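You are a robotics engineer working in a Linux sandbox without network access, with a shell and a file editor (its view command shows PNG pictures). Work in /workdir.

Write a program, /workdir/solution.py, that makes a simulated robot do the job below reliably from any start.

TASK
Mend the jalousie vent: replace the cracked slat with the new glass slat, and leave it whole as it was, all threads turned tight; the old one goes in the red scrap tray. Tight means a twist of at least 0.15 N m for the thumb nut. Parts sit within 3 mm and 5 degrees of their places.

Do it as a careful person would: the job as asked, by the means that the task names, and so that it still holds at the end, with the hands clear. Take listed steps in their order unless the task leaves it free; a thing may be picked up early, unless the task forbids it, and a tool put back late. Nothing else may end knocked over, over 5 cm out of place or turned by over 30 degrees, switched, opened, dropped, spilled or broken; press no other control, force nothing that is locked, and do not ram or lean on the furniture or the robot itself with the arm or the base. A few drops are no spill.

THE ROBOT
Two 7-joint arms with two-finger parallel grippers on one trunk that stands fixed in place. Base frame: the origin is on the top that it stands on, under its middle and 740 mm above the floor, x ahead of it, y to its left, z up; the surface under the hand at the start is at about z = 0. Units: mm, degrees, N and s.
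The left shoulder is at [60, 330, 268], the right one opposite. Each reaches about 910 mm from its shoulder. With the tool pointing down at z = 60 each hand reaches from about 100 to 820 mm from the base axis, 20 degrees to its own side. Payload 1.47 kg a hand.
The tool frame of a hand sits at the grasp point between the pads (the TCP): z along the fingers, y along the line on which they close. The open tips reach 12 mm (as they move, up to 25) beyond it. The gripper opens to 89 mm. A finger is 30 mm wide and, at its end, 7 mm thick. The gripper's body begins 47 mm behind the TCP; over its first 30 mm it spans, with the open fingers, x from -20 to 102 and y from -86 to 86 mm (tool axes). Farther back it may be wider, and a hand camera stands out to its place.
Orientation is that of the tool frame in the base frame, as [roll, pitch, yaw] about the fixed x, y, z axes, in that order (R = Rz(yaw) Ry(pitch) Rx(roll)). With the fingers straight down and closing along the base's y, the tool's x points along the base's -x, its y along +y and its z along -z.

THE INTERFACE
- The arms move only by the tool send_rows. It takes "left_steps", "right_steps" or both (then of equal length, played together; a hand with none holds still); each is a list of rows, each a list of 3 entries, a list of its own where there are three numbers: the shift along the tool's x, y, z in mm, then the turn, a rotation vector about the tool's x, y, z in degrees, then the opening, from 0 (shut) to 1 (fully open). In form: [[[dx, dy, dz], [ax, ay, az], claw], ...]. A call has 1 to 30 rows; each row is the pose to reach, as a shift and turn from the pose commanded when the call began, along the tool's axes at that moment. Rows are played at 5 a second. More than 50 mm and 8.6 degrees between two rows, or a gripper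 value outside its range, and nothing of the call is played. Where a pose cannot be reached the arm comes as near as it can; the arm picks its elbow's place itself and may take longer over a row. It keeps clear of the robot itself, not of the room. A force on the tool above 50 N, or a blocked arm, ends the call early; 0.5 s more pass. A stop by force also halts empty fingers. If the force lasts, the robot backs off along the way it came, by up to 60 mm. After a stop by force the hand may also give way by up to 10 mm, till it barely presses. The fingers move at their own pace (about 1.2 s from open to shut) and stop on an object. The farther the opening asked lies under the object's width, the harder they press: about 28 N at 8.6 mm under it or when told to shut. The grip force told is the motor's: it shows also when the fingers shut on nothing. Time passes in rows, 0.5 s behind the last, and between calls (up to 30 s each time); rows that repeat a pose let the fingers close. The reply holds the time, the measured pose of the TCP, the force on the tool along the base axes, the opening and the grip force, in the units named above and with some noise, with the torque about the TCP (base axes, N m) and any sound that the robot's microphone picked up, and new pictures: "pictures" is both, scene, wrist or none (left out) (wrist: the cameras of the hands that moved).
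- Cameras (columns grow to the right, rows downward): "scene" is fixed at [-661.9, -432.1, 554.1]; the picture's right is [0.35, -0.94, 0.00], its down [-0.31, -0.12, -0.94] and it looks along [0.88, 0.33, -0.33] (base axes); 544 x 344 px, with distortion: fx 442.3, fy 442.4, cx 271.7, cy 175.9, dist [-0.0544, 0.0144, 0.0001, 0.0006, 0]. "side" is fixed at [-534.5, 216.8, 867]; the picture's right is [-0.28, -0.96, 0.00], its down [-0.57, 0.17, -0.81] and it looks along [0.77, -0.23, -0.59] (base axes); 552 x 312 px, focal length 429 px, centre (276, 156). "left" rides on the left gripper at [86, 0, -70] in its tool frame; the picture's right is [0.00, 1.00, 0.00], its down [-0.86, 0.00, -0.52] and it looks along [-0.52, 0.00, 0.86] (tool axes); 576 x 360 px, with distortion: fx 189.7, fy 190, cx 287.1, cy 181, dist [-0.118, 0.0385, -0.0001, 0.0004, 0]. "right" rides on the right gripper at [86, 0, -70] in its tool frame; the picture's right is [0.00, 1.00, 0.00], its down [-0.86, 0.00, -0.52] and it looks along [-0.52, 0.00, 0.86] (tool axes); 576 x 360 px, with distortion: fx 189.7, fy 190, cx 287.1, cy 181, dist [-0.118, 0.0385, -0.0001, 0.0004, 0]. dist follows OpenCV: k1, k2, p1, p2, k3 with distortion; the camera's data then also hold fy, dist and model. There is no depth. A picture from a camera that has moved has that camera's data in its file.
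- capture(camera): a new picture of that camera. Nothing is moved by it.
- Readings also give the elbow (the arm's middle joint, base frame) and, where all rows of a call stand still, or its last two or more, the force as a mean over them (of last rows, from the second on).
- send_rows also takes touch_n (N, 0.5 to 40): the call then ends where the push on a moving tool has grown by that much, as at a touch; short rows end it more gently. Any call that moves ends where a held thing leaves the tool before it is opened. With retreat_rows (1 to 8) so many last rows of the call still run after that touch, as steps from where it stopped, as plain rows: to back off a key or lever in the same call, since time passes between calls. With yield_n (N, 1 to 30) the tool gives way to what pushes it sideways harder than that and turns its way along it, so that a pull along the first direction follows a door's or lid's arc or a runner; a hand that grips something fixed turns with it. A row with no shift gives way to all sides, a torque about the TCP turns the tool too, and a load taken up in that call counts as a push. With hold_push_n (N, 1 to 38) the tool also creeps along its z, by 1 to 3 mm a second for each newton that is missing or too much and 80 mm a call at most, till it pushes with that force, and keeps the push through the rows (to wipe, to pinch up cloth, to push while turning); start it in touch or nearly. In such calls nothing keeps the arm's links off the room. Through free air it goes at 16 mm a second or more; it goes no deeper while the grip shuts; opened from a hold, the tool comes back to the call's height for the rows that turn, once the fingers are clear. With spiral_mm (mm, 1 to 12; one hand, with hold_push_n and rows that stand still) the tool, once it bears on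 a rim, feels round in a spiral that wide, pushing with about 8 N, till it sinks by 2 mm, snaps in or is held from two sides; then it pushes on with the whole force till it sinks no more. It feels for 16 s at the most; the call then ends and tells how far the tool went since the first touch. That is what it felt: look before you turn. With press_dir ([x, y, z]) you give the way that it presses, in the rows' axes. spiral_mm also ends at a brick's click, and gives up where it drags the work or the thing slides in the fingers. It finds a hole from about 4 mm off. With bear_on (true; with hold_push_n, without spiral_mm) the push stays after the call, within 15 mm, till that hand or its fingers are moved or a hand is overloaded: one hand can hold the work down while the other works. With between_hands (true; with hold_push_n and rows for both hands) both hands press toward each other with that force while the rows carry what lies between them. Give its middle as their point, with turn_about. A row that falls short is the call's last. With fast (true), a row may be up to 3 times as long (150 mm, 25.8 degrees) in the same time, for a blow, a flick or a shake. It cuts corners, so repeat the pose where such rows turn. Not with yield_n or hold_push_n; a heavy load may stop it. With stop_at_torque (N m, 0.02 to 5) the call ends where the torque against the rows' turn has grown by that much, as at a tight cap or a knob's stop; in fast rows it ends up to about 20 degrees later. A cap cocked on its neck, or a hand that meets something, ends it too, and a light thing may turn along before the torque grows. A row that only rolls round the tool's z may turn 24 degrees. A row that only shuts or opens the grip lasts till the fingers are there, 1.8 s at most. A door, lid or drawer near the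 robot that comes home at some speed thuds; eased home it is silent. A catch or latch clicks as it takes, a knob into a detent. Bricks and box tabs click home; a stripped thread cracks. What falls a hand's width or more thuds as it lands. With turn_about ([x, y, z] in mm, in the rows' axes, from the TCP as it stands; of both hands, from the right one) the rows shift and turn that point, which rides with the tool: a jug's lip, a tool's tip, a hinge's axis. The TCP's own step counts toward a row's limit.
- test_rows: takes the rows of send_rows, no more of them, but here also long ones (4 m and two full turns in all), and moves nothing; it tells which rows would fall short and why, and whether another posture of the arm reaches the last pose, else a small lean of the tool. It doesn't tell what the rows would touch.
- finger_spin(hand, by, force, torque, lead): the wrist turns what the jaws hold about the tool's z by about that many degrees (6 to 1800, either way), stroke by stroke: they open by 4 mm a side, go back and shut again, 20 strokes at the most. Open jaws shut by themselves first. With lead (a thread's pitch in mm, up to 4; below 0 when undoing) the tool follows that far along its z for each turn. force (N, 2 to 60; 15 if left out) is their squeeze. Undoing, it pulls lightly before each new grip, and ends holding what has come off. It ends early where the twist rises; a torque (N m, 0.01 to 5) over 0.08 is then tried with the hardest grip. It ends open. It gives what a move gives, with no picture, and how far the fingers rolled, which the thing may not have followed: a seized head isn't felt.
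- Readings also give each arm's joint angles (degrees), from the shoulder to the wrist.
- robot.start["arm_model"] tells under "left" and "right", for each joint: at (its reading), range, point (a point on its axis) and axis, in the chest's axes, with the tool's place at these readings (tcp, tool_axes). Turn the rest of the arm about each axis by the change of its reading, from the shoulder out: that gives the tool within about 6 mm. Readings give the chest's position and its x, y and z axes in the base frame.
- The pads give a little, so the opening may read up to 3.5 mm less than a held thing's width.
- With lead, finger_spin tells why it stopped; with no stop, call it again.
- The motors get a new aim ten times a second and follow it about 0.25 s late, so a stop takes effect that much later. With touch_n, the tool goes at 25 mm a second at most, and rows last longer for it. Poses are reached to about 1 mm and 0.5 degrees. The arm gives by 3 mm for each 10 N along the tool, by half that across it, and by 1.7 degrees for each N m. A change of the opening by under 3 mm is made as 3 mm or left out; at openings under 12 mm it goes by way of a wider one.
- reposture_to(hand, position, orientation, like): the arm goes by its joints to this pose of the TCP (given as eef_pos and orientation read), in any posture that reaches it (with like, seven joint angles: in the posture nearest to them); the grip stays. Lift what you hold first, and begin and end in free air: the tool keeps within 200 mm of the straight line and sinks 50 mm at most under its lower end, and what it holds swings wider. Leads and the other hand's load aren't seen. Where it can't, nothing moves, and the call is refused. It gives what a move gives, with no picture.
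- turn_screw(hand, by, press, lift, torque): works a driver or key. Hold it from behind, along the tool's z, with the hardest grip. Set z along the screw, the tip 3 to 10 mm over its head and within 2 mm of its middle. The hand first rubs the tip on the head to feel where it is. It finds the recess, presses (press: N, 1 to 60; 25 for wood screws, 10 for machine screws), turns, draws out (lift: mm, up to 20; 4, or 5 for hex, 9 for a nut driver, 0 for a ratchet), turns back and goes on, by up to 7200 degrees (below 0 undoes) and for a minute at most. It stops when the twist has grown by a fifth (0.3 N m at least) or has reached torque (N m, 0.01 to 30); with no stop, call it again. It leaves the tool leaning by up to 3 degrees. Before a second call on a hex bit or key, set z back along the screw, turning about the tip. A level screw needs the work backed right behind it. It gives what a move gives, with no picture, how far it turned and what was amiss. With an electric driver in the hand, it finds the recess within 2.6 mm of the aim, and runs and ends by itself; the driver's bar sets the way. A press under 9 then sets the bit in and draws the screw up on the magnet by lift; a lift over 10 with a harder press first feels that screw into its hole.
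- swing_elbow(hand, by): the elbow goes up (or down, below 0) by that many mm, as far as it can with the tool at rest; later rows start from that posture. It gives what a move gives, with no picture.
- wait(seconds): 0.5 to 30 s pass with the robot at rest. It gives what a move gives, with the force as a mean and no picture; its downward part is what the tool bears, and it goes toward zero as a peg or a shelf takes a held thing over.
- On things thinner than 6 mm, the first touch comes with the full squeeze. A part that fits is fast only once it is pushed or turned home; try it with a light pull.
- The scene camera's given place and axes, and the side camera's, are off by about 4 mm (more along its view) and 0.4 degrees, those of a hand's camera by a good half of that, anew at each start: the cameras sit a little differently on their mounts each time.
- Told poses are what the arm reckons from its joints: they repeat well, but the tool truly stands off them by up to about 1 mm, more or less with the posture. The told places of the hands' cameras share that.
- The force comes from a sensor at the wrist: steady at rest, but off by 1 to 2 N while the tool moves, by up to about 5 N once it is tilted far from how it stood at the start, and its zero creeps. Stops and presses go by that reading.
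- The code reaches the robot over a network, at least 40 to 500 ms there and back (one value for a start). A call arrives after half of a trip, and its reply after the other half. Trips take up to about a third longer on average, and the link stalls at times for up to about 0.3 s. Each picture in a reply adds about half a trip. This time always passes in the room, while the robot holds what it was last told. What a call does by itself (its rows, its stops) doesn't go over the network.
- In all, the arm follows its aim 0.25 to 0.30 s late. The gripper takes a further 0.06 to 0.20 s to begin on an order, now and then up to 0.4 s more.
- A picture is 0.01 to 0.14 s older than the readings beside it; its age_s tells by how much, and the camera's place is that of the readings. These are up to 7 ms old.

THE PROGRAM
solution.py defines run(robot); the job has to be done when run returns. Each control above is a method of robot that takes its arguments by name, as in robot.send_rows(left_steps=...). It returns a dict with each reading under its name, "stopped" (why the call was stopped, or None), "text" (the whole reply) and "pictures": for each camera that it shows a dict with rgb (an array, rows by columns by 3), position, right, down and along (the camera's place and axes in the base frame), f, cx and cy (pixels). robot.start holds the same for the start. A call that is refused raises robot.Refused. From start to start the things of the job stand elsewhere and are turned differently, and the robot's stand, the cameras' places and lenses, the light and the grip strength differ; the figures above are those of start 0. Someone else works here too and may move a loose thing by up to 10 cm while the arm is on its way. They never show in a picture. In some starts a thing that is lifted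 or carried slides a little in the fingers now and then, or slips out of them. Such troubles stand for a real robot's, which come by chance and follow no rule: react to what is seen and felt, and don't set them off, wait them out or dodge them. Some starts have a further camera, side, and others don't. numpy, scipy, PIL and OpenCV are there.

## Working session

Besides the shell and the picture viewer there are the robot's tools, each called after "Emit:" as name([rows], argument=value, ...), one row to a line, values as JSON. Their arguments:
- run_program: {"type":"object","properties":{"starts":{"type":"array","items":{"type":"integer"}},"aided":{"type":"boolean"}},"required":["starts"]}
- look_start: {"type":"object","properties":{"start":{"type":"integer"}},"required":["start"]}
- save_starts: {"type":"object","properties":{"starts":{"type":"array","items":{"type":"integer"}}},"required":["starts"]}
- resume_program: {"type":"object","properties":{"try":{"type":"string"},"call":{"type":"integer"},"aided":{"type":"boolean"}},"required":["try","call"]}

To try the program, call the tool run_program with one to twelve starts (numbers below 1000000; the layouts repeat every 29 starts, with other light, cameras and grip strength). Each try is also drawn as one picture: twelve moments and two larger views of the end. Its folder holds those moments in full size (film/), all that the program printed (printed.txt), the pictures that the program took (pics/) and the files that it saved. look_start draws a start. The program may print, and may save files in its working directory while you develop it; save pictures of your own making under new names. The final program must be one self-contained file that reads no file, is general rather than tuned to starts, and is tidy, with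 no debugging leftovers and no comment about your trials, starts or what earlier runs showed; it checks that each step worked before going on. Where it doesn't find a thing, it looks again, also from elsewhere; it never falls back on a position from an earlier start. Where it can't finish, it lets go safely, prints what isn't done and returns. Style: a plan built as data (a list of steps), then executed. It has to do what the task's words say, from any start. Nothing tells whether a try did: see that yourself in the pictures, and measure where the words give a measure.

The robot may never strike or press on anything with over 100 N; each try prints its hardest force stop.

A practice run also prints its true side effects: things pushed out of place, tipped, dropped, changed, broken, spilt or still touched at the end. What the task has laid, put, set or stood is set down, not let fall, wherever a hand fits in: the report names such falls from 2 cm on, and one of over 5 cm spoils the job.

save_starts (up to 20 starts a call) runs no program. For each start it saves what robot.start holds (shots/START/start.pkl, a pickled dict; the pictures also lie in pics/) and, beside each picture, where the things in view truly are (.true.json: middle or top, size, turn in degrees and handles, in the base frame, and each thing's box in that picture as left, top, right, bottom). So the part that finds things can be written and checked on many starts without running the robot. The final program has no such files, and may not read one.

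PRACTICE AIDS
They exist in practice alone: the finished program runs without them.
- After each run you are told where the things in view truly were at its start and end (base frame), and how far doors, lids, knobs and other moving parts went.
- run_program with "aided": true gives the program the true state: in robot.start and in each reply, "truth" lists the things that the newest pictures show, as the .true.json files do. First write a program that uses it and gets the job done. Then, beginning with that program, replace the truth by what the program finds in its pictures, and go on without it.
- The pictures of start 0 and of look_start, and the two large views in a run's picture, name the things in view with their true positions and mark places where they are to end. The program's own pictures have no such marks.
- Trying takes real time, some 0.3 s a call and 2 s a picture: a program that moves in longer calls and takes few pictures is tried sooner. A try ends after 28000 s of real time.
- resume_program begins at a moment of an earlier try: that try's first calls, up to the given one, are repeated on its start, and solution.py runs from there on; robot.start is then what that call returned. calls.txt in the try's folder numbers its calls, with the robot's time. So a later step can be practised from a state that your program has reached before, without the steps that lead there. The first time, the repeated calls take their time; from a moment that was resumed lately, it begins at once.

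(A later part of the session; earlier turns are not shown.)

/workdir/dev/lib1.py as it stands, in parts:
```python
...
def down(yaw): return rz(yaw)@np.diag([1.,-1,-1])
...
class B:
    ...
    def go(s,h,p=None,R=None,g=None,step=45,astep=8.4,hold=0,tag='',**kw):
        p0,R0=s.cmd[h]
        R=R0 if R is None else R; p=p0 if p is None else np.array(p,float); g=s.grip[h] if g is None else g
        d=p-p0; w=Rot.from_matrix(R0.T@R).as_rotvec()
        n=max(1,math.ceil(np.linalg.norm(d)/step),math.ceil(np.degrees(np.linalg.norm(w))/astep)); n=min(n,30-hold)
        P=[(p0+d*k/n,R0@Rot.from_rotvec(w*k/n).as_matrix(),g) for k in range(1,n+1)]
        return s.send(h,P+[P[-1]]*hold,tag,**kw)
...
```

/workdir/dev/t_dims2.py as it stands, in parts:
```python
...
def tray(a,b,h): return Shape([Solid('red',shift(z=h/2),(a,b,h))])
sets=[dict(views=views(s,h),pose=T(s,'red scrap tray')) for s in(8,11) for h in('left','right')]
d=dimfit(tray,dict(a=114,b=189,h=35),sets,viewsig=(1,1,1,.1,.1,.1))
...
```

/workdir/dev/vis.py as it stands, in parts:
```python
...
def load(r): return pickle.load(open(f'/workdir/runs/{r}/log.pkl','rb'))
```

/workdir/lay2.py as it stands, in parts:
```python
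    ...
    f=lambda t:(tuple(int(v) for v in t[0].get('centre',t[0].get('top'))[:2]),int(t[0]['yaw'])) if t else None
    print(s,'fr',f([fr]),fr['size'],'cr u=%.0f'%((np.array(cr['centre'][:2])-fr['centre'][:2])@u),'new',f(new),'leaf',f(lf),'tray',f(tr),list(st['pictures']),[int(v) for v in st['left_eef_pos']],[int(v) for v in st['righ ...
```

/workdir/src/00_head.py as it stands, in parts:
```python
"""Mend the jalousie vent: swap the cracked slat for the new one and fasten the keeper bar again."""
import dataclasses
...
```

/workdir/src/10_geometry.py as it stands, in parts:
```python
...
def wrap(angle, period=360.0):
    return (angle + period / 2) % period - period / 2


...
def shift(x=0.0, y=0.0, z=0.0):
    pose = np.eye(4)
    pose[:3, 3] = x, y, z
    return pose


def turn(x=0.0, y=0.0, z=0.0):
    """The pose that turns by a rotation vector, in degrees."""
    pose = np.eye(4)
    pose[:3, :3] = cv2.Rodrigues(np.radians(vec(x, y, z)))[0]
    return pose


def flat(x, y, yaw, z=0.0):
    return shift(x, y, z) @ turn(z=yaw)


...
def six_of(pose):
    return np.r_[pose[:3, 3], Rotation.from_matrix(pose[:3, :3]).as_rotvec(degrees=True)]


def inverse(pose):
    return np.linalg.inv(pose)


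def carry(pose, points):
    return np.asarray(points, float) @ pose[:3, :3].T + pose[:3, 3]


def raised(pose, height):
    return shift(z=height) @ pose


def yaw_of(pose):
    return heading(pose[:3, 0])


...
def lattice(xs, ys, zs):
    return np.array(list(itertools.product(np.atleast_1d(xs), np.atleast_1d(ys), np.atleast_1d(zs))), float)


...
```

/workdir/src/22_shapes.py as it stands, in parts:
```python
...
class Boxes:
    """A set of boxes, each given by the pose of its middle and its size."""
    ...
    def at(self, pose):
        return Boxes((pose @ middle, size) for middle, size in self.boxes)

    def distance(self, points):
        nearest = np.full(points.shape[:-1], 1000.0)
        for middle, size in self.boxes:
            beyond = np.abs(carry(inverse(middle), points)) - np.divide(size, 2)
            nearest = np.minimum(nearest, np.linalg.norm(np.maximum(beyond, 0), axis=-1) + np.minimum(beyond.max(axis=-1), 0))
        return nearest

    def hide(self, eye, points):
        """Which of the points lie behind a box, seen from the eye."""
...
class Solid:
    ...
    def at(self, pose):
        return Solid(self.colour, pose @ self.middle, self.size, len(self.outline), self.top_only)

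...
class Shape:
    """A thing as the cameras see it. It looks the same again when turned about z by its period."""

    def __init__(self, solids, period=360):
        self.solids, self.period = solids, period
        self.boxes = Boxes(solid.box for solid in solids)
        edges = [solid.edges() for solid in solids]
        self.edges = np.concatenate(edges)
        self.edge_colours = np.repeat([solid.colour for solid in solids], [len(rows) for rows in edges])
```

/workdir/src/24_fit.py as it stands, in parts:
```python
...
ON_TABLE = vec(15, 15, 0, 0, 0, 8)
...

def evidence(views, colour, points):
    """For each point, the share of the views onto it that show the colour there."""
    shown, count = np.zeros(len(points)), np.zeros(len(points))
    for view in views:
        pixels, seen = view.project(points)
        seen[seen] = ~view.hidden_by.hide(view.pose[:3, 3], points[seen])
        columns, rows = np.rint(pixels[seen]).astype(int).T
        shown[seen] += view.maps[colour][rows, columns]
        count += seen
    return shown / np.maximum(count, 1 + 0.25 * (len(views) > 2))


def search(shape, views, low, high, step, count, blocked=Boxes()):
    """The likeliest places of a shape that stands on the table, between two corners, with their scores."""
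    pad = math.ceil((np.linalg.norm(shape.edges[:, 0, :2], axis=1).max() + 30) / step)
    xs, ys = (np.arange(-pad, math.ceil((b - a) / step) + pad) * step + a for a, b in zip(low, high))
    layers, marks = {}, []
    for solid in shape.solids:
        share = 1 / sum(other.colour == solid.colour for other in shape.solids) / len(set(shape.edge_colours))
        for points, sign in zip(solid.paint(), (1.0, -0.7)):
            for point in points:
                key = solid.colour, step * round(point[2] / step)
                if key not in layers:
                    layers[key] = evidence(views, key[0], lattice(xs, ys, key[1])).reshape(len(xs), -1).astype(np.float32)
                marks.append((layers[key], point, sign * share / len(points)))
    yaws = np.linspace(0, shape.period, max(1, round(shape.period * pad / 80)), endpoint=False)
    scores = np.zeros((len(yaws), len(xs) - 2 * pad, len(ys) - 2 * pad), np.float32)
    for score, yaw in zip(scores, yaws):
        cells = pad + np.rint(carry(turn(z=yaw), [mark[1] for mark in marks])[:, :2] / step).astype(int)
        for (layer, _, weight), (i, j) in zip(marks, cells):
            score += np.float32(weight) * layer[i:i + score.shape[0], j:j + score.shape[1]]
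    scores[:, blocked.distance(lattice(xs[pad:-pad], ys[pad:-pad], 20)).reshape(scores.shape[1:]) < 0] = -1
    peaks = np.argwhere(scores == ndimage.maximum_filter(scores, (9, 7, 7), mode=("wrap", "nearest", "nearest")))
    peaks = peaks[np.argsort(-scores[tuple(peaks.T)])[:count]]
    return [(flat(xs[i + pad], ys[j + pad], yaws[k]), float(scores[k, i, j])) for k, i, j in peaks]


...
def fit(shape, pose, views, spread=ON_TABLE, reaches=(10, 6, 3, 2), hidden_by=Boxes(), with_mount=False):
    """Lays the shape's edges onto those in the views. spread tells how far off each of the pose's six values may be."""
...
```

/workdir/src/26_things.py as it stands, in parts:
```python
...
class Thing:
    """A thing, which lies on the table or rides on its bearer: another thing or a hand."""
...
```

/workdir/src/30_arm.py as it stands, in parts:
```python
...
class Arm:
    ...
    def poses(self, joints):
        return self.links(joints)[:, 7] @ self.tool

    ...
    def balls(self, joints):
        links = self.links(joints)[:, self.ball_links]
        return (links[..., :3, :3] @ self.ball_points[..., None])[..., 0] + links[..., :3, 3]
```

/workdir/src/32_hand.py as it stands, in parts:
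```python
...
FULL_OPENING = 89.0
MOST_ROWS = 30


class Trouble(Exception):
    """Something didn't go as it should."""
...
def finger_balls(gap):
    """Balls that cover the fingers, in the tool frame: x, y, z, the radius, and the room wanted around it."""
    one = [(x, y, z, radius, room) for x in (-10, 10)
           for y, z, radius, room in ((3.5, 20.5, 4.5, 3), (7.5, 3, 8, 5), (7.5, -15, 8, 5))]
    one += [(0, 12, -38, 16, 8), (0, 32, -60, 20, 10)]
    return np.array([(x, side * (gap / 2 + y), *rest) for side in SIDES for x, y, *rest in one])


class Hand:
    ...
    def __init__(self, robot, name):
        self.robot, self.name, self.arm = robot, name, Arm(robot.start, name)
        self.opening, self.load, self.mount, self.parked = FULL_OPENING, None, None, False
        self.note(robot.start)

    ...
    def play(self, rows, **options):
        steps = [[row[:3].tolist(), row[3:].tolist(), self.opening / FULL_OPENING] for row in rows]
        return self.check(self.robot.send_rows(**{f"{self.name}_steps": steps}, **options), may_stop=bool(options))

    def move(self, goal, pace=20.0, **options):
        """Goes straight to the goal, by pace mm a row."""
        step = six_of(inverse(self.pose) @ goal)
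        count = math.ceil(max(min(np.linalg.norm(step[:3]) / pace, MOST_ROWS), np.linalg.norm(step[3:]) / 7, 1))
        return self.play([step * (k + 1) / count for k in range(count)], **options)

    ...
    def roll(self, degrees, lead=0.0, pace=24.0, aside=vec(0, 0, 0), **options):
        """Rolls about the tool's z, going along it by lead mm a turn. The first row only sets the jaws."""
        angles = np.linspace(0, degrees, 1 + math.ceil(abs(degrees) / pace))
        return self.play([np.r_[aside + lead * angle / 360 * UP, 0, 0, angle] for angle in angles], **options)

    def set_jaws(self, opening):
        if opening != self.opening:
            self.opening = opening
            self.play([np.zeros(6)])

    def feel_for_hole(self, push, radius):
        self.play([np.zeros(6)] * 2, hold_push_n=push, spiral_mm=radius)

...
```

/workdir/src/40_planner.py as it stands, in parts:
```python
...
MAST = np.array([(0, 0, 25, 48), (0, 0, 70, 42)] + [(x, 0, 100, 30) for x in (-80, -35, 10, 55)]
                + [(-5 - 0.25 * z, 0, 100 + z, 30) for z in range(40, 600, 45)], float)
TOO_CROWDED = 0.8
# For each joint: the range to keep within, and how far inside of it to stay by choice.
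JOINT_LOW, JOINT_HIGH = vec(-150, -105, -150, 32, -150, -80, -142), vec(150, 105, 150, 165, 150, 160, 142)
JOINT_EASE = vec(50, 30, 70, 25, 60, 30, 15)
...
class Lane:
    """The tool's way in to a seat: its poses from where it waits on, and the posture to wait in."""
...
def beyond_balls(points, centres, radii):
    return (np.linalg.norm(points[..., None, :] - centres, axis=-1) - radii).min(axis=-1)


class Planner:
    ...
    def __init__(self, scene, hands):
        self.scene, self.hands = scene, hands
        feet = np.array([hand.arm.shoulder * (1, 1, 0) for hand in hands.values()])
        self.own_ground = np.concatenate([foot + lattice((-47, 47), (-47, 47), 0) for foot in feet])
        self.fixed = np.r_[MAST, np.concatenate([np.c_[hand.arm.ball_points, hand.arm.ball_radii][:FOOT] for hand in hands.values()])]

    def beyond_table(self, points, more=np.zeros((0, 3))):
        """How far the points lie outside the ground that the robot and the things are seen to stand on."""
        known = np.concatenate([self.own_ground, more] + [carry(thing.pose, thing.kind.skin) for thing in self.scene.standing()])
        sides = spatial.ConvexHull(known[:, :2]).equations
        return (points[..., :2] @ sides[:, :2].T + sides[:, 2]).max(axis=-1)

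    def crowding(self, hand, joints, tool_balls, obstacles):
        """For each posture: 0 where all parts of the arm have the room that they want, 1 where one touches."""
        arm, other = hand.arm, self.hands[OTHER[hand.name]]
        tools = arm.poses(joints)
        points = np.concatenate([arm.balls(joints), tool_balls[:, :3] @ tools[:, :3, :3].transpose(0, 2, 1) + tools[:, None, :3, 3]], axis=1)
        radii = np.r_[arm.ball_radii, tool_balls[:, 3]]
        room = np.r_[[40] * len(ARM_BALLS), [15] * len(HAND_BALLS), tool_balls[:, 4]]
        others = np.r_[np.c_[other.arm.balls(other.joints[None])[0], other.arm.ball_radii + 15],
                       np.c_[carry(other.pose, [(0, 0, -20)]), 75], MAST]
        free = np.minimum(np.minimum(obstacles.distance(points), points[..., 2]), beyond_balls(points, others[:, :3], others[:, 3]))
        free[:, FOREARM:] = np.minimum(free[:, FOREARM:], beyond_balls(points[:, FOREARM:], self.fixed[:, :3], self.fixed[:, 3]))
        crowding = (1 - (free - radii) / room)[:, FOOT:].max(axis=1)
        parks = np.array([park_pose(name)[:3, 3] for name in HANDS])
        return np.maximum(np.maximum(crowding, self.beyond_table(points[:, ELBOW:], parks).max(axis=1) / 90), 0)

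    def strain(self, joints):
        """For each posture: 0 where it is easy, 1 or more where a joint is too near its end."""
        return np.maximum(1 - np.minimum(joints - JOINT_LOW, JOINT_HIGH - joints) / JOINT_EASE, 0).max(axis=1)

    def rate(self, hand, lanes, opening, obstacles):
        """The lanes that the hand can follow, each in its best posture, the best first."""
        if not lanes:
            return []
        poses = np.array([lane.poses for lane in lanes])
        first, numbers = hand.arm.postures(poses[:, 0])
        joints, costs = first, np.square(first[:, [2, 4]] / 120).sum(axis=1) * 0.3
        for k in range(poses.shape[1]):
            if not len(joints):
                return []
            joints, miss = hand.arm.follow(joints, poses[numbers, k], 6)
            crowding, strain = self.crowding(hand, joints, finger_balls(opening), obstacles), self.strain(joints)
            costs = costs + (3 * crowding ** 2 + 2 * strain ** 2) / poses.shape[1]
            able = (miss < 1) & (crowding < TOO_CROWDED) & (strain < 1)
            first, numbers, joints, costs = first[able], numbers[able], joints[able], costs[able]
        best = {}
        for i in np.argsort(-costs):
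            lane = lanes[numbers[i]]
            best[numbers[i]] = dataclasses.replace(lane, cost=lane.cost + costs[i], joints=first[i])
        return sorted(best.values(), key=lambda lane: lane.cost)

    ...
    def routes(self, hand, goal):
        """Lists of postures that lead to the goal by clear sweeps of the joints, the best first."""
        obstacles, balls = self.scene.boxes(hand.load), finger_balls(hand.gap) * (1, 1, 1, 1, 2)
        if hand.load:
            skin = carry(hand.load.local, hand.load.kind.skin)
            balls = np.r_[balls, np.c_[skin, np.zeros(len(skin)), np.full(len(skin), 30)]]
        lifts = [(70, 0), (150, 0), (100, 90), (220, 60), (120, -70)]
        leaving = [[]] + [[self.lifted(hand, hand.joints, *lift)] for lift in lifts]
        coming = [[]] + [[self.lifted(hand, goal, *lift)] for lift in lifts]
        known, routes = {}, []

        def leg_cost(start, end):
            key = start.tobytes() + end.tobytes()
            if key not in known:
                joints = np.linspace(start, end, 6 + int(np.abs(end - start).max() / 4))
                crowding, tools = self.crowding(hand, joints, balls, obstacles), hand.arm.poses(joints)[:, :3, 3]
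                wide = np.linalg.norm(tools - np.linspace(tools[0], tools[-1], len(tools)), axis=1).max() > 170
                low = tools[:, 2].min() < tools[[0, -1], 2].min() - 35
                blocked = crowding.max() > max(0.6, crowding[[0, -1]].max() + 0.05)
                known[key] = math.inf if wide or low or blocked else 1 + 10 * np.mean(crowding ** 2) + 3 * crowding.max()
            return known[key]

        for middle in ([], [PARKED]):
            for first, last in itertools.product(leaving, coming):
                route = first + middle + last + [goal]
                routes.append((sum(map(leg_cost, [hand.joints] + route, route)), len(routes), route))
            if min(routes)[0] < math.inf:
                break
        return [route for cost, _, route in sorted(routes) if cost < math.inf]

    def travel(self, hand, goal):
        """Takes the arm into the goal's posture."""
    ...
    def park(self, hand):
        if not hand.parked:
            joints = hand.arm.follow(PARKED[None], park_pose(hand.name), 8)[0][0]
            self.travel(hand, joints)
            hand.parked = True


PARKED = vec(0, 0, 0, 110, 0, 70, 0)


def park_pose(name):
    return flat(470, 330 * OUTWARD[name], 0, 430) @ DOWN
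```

```bash
cd /workdir; python3 - <<'E'
p='/workdir/src/40_planner.py'; s=open(p).read()
s=s.replace('''

PARKED = vec(0, 0, 0, 110, 0, 70, 0)


def park_pose(name):
    return flat(470, 330 * OUTWARD[name], 0, 430) @ DOWN
''','')
s=s.replace('TOO_CROWDED = 0.8\n','TOO_CROWDED = 0.8\nPARKED = vec(0, -10, 0, 93.5, 0, 96.5, 0)\n')
s=s.replace('''            joints = hand.arm.follow(PARKED[None], park_pose(hand.name), 8)[0][0]
            self.travel(hand, joints)
''','''            self.travel(hand, PARKED)
''')
s=s.replace('''        parks = np.array([park_pose(name)[:3, 3] for name in HANDS])
        return np.maximum(np.maximum(crowding, self.beyond_table(points[:, ELBOW:], parks).max(axis=1) / 90), 0)
''','''        return np.maximum(np.c_[crowding, self.beyond_table(points[:, ELBOW:], self.parks) / 90], 0)
''')
s=s.replace("crowding = (1 - (free - radii) / room)[:, FOOT:].max(axis=1)","crowding = (1 - (free - radii) / room)[:, FOOT:]")
s=s.replace('''def crowding(self, hand, joints, tool_balls, obstacles):
        """For each posture: 0 where all parts of the arm have the room that they want, 1 where one touches."""
        arm, other = hand.arm, self.hands[OTHER[hand.name]]''','''def crowding(self, hand, joints, tool_balls, obstacles, other_joints):
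        """For each posture and each part of the arm: 0 where it has the room that it wants, 1 where it touches."""
        arm, other = hand.arm, self.hands[OTHER[hand.name]].arm''')
s=s.replace('''        others = np.r_[np.c_[other.arm.balls(other.joints[None])[0], other.arm.ball_radii + 15],
                       np.c_[carry(other.pose, [(0, 0, -20)]), 75], MAST]''','''        others = np.r_[np.c_[other.balls(other_joints[None])[0], other.ball_radii + 15],
                       np.c_[carry(other.poses(other_joints[None])[0], [(0, 0, -20)]), [75]], MAST]''')
s=s.replace("crowding, strain = self.crowding(hand, joints, finger_balls(opening), obstacles), self.strain(joints)",
"crowding = self.crowding(hand, joints, finger_balls(opening), obstacles, PARKED).max(axis=1)\n            strain = self.strain(joints)")
s=s.replace('''                crowding, tools = self.crowding(hand, joints, balls, obstacles), hand.arm.poses(joints)[:, :3, 3]
''','''                crowding = self.crowding(hand, joints, balls, obstacles, self.hands[OTHER[hand.name]].joints)
                tools = hand.arm.poses(joints)[:, :3, 3]
''')
s=s.replace('''                blocked = crowding.max() > max(0.6, crowding[[0, -1]].max() + 0.05)
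                known[key] = math.inf if wide or low or blocked else 1 + 10 * np.mean(crowding ** 2) + 3 * crowding.max()''',
'''                ends = crowding[[0, -1]].max(axis=0)
                blocked = np.any(crowding > np.maximum(0.6, ends + 0.05))
                known[key] = math.inf if wide or low or blocked else 1 + 10 * np.max(crowding - ends) + np.sum(ends ** 2)''')
s=s.replace('''        self.fixed = ''','''        self.parks = np.array([hand.arm.poses(PARKED[None])[0, :3, 3] for hand in hands.values()])
        self.fixed = ''')
s=s.replace("[(70, 0), (150, 0), (100, 90), (220, 60), (120, -70)]","[(70, 0), (150, 0), (100, 90), (220, 60), (120, -70)]")
open(p,'w').write(s)
p='/workdir/src/32_hand.py'; s=open(p).read()
s=s.replace('''        self.opening, self.load, self.mount, self.parked = FULL_OPENING, None, None, False
''','''        self.opening, self.load, self.mount, self.parked, self.way_out = FULL_OPENING, None, None, False, None
''')
s=s.replace('''        angles = np.linspace(0, degrees, 1 + math.ceil(abs(degrees) / pace))
        return self.play([np.r_[aside + lead * angle / 360 * UP, 0, 0, angle] for angle in angles], **options)
''','''        angles = np.linspace(0, degrees, 1 + math.ceil(abs(degrees) / pace))[1:]
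        return self.play([np.zeros(6)] + [np.r_[aside + lead * angle / 360 * UP, 0, 0, angle] for angle in angles], **options)

    def strain_from(self, rest):
        """How far the force that has grown since it read rest bends the tool aside, along the tool's axes."""
        return (self.force - rest) @ self.pose[:3, :3] * GIVE
''')
s=s.replace('''    def feel_for_hole(''','''    def grip(self, part):
        self.set_jaws(part.kind.squeeze)
        self.expect_between_jaws(part)

    def expect_between_jaws(self, part):
        if abs(self.gap - part.kind.width) > 3.5:
            part.rest(part.pose)
            raise Trouble(f"the jaws shut to {self.gap:.0f} mm, not on the {part.name}")

    def take(self, part, seat, grasp):
        """Notes that the hand holds the part, which the jaws have centred and lined up."""
        along, _, up = (grasp @ inverse(self.pose) @ seat)[:3, 3]
        part.rest(self.pose @ inverse(grasp) @ shift(along, 0, up), self)
        self.load = part

    def let_go(self, place=None, seat=None):
        part, self.load = self.load, None
        part.rest(part.pose if seat is None else seat, place and place.base, place)
        self.set_jaws(part.kind.approach)

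    def feel_for_hole(''')
s=s.replace("MOST_ROWS = 30\n","MOST_ROWS = 30\nGIVE = vec(0.15, 0.15, 0.3)\n")
open(p,'w').write(s)
p='/workdir/src/22_shapes.py'; s=open(p).read()
s=s.replace('''    def __init__(self, solids, period=360):
        self.solids, self.period = solids, period
        self.boxes = Boxes(solid.box for solid in solids)
''','''    def __init__(self, solids, period=360, boxes=Boxes()):
        self.solids, self.period = solids, period
        self.boxes = Boxes(solid.box for solid in solids) + boxes
''')
open(p,'w').write(s)
p='/workdir/src/24_fit.py'; s=open(p).read()
s=s.replace("lattice(xs[pad:-pad], ys[pad:-pad], 20)","lattice(xs[pad:-pad], ys[pad:-pad], 8)")
open(p,'w').write(s)
E
cat > src/28_scene.py <<'E'


# ---------------------------------------------------------------- where the things are

WHOLE_TABLE = vec(0, -680), vec(1020, 680)
# How far off a thing may be, in mm and degrees: seen from close by, held in the jaws, and come to rest in its seat.
CLOSE_BY = vec(6, 6, 0.7, 0.1, 0.1, 3)
IN_JAWS = vec(3, 0.2, 1.5, 0.2, 3, 0.2)
IN_SEAT = vec(3, 3, 3, 3, 3, 3)


def levelled(pose):
    return flat(*pose[:2, 3], yaw_of(pose))


def apart(first, second):
    """The distance and the angle between two poses."""
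    step = six_of(inverse(first) @ second)
    return np.linalg.norm(step[:3]), np.linalg.norm(step[3:])


class Scene:
    """The things of the job, and what the pictures tell of their places."""

    def __init__(self):
        self.frame, self.holder = Thing("vent", FRAME), Thing("slat holder", HOLDER)
        self.tray, self.leaflet = Thing("scrap tray", TRAY), Thing("leaflet", LEAFLET)
        self.slats = [Thing("slat", SLAT, seat, self.frame) for seat in SLAT_SEATS]
        self.things = [self.frame, self.tray, self.leaflet, self.holder, *self.slats,
                       Thing("new slat", SLAT, shift(z=10) @ turn(z=90), self.holder),
                       Thing("keeper bar", BAR, shift(z=POST_TOP), self.frame),
                       Thing("first nut", NUT, shift(-STUD_OFFSET, 0, BAR_TOP), self.frame),
                       Thing("second nut", NUT, shift(STUD_OFFSET, 0, BAR_TOP), self.frame)]

    def __getitem__(self, name):
        return next(thing for thing in self.things if thing.name == name)

    def standing(self):
        return [thing for thing in self.things if thing.bearer is None and thing.local is not None]

    def riders(self, bearer):
        return [thing for thing in self.things if thing.bearer is bearer and thing.kind.snug]

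    def boxes(self, *but):
        known = [thing for thing in self.things if thing.local is not None and (thing.bearer is None or thing.bearer.pose is not None)]
        return sum((thing.kind.body.at(thing.pose) for thing in known if thing not in but), Boxes())

    def shape_of(self, thing):
        solids = thing.kind.solids + [solid.at(rider.local) for rider in self.riders(thing) for solid in rider.kind.solids]
        own = sum((rider.kind.body.at(rider.local) for rider in self.things if rider.bearer is thing), thing.kind.body)
        return Shape(solids, 360 / thing.kind.turns, own if thing.kind is not TRAY else Boxes())

    def others(self, thing):
        return self.boxes(thing, *(rider for rider in self.things if rider.bearer is thing))

    def measure(self, thing, pose, views, spread, reaches=(6, 3, 2), **options):
        return fit(self.shape_of(thing), pose, views, spread, reaches, self.others(thing), **options)

    def find(self, thing, views, low, high):
        """The best fit for a thing that stands on the table between two corners, or None."""
        shape, others, fits = self.shape_of(thing), self.others(thing), []
        for pose, score in search(shape, views, low, high, 5 if thing.kind.width else 10, 4, others):
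            found = fit(shape, pose, views, ON_TABLE, (10, 6, 4, 3), others)
            if score > 0.12 and found.support > 0.15 and found.agreeing > 15:
                fits.append((score * found.support, len(fits), found))
        return max(fits)[-1] if fits else None

    def find_all(self, views):
        """Looks for the things that aren't found yet. Tells whether none is missing."""
        for thing in (self.frame, self.tray, self.leaflet, self.holder):
            found = thing.local is None and self.find(thing, views, *WHOLE_TABLE)
            if found:
                thing.local = found.pose
        return len(self.standing()) == 4

    def follow(self, thing, view, far=False):
        """Measures a thing on the table anew from close by; with far, it may have been moved. Tells whether it is seen."""
        starts = [levelled(thing.pose)]
        found = far and self.find(thing, [view], thing.pose[:2, 3] - 130, thing.pose[:2, 3] + 130)
        if found:
            nearest = min((found.pose @ alike for alike in thing.kind.alike), key=lambda pose: apart(pose, thing.pose)[1])
            starts += [nearest] if apart(nearest, thing.pose)[1] < 60 else []
        best = max((self.measure(thing, start, [view], CLOSE_BY, (10, 5, 3, 2)) for start in starts), key=lambda one: one.support)
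        if best.support < 0.3 or best.agreeing < 15:
            return False
        thing.local = best.pose
        return True

    def follow_in_jaws(self, part, view):
        found = self.measure(part, part.pose, [view], IN_JAWS)
        if found.support > 0.3:
            part.rest(found.pose, part.bearer)

    def taped_slat(self, views):
        """The slat that is marked as cracked by blue tape, or None."""
        face = lattice(np.linspace(-65, 65, 40), 0, np.linspace(35, 73, 12))
        blue = [np.sum(evidence(views, "blue", carry(slat.pose, face), self.boxes(slat))) for slat in self.slats]
        second, first = sorted(blue)[-2:]
        return self.slats[np.argmax(blue)] if first > 2 * second + 2 else None
E
python3 - <<'E'
p='/workdir/src/24_fit.py'; s=open(p).read()
s=s.replace("def evidence(views, colour, points):","def evidence(views, colour, points, hidden_by=Boxes()):").replace("seen[seen] = ~view.hidden_by.hide(view.pose[:3, 3], points[seen])","seen[seen] = ~(view.hidden_by + hidden_by).hide(view.pose[:3, 3], points[seen])")
open(p,'w').write(s)
E
cat > src/50_places.py <<'E'


# ---------------------------------------------------------------- the places of the parts

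class Place:
    """Where a part sits on its base. The tool waits depth mm out of the seat, and aims anew near mm out of it."""
    depth, near = 60.0, 8.0

    def __init__(self, base, seat):
        self.base, self.seat = base, seat

    def seats(self, hand, part):
        """The poses that the part may be given here, each with its cost."""
        return [(self.base.pose @ self.seat @ alike, 0.0) for alike in part.kind.alike]

    def way(self, seat):
        return seat[:3, 2]

    def out(self, seat, distance):
        return shift(*self.way(seat) * distance) @ seat

    def lanes(self, seat, grasp, cost=0.0):
        return [Lane(seat, grasp, [self.out(seat, self.depth * share) @ grasp for share in (1, 0.5, 0)], cost)]

    def height(self, part, seat):
        return (part.pose[:3, 3] - seat[:3, 3]) @ self.way(seat)

    def lower(self, hand, seat, height, pace=1.5, touch=3.0):
        """Moves the held part toward that height over its seat. Tells whether it touched something on the way."""
        return hand.move(self.out(seat, height) @ inverse(hand.load.local), pace, touch_n=touch)

    def expect_seated(self, part, seat, within=2.5):
        if self.height(part, seat) > within:
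            raise Trouble(f"the {part.name} stops {self.height(part, seat):.0f} mm short of its seat")

    def free(self, hand, part, lane):
        """With the open jaws around the part: makes it the hand's load."""
        hand.grip(part)
        hand.take(part, lane.seat, lane.grasp)

    def enter(self, hand, part, lane):
        """With the part held near its seat: seats it and lets go."""
        self.lower(hand, lane.seat, -4)
        self.expect_seated(part, lane.seat, within=5)
        hand.let_go(self, lane.seat)

    def fasten(self, hand, part, lane):
        """With the open jaws around the seated part: makes it fast, where it has to be."""


class Holder(Place):
    depth = 55.0


class Table(Place):
    """Any free spot on the table, near the vent."""

    def __init__(self, scene, planner):
        super().__init__(None, None)
        self.scene, self.planner = scene, planner

    def seats(self, hand, part):
        frame, fixed = self.scene.frame.pose, self.planner.fixed
        spots = carry(frame, lattice(np.arange(-390, 391, 30), np.arange(-390, 391, 30), 0))
        yaws = yaw_of(frame) + np.arange(0, 360, 30 if part.kind is BAR else 90)
        reach = np.linalg.norm(spots - hand.arm.shoulder * (1, 1, 0), axis=1)
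        spots = spots[(reach > 220) & (reach < 660)]
        skins = spots[:, None, None] + np.array([carry(turn(z=yaw), part.kind.skin[part.kind.skin[:, 2] == 0]) for yaw in yaws])
        room = np.minimum(self.scene.boxes(part).distance(skins), beyond_balls(skins, fixed[:, :3], fixed[:, 3]) - 20)
        room = np.minimum(room, self.scene.tray.kind.body.at(self.scene.tray.pose).distance(skins) - 60).min(axis=-1)
        beyond = self.planner.beyond_table(skins).max(axis=-1)
        costs = (np.maximum(70 - room, 0) / 40 + np.maximum(beyond + 20, 0) / 40 + np.abs(reach[(reach > 220) & (reach < 660)] - 430)[:, None] / 500
                 + np.linalg.norm(spots - part.pose[:3, 3], axis=1)[:, None] / 500)
        costs[(room < 20) | (beyond > 40)] = math.inf
        best = np.column_stack(np.unravel_index(np.argsort(costs, axis=None)[:240], costs.shape))
        return [(flat(*spots[i, :2], yaws[k]), costs[i, k]) for i, k in best if costs[i, k] < math.inf]


class Tray(Place):
    """A slat is stood on its edge by one long wall of the tray, leaning far over, and eased down."""
    depth, near = 70.0, 12.0

    def seats(self, hand, part):
        return [(self.base.pose @ side @ turn(z=yaw) @ shift(43 - 1.2 * abs(yaw), 0, 6.5 + lift) @ turn(y=-lean) @ turn(z=90) @ alike,
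                 max(50 - lean, 0) / 10 + lift / 6 + abs(yaw) / 20)
                for side in TRAY.alike for alike in SLAT.alike for yaw in (0, -7, 7)
                for lean, lift in ((35, 0), (45, 0), (52, 0), (58, 8), (64, 16))]

    def way(self, seat):
        return UP

    def enter(self, hand, part, lane):
        self.lower(hand, lane.seat, -3)
        self.expect_seated(part, lane.seat, within=10)
        across = inverse(self.base.pose) @ lane.seat
        lying = flat(*carry(across, (0, 0, 37.5))[:2], yaw_of(across), 7) @ turn(x=90) @ shift(z=-37.5)
        hand.let_go(self, self.base.pose @ lying)
        hand.set_jaws(26)
        hand.move(shift(*lane.seat[:3, 2] * 26) @ hand.pose, pace=3, touch_n=8)


class Clips(Place):
    """The pair of clips on the rails that hold one slat."""
    depth, near = 90.0, 46.0

    def enter(self, hand, part, lane):
        if not self.lower(hand, lane.seat, 7, pace=2.5, touch=6):
            self.lower(hand, lane.seat, -3, touch=5)
        self.expect_seated(part, lane.seat)
        hand.let_go(self, lane.seat)


class Posts(Place):
    """The keeper bar rests on two posts, with their studs through its holes."""
    tips = STUD_TOP - POST_TOP
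    depth, near = tips + 35, tips + 4

    def enter(self, hand, part, lane):
        if self.lower(hand, lane.seat, self.tips - 10, pace=1.2):
            hand.feel_for_hole(push=5, radius=3)
        if self.height(part, lane.seat) > 2:
            self.lower(hand, lane.seat, -3, touch=4)
        self.expect_seated(part, lane.seat)
        hand.let_go(self, lane.seat)


class Stud(Place):
    """A thumb nut on its stud. The hand turns it in strokes, and lets it guide where the next stroke begins."""
    tip = STUD_TOP - BAR_TOP
    depth, near = tip + 35, tip + 4
    pitch, loose_jaws, tight, most_turns = 1.0, 38.0, 0.24, 12

    def lanes(self, seat, grasp, cost=0.0):
        straight = super().lanes(seat, grasp, cost)[0]
        return [dataclasses.replace(straight, sweep=sweep, cost=cost + 120 / sweep, poses=straight.poses + [
            straight.poses[-1] @ turn(z=sweep * share) for share in (-0.25, -0.5, -0.25, 0, 0.25, 0.5)])
            for sweep in (240, 168, 96, 48)]

    def stroke(self, hand, part, degrees, **options):
        """Grips the nut and turns it. Tells whether the twist ended that, and how far the nut bends the tool aside."""
        rest, hand.opening = hand.force, part.kind.squeeze
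        stopped = hand.roll(degrees, self.pitch, **options)
        hand.expect_between_jaws(part)
        return stopped, hand.strain_from(rest)

    def swing_back(self, hand, degrees, aside=vec(0, 0, 0)):
        hand.opening = self.loose_jaws
        hand.roll(degrees, aside=aside)

    def free(self, hand, part, lane):
        self.swing_back(hand, lane.sweep / 2)
        for _ in range(math.ceil(self.most_turns * 360 / lane.sweep)):
            rest = hand.force
            _, aside = self.stroke(hand, part, -lane.sweep)
            turned = hand.pose
            hand.play([vec(0, 0, -1.5, 0, 0, 0)] * 2)
            if hand.strain_from(rest)[2] < 0.6 and not hand.move(raised(turned, 7), pace=1, touch_n=4):
                hand.take(part, self.out(lane.seat, THREAD + 7), lane.grasp)
                return
            part.local[2, 3] = min(part.local[2, 3] + self.pitch * lane.sweep / 360, BAR_TOP + THREAD)
            height = (inverse(hand.pose) @ part.pose @ lane.grasp)[2, 3]
            self.swing_back(hand, lane.sweep, np.r_[0.7 * aside[:2], height])
        raise Trouble(f"the {part.name} doesn't come off")

    def enter(self, hand, part, lane):
        self.lower(hand, lane.seat, THREAD - 1.5, pace=1.2)
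        if self.height(part, lane.seat) > THREAD + 2:
            hand.feel_for_hole(push=4, radius=3)
        self.expect_seated(part, self.out(lane.seat, THREAD))
        hand.let_go(self, self.out(lane.seat, THREAD))

    def fasten(self, hand, part, lane):
        self.swing_back(hand, -lane.sweep / 2)
        turned, stopped = 0.0, False
        while turned < self.most_turns * 360:
            start, proving = hand.pose, stopped
            sweep = min(lane.sweep, 48) if proving else lane.sweep
            stopped, aside = self.stroke(hand, part, sweep, pace=4 if proving else 24, stop_at_torque=self.tight)
            angle = wrap(six_of(inverse(start) @ hand.pose)[5] - sweep / 2) + sweep / 2
            turned += angle
            part.local[2, 3] = max(part.local[2, 3] - self.pitch * angle / 360, BAR_TOP)
            if proving and stopped:
                if part.local[2, 3] > BAR_TOP + THREAD / 2:
                    raise Trouble(f"the {part.name} jams before it is down")
                part.local[2, 3] = BAR_TOP
                return
            height = (inverse(hand.pose) @ part.pose @ lane.grasp)[2, 3]
            self.swing_back(hand, -angle, np.r_[0.7 * aside[:2], height])
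        raise Trouble(f"the {part.name} doesn't get tight")
E
```

```text
(no output)
```

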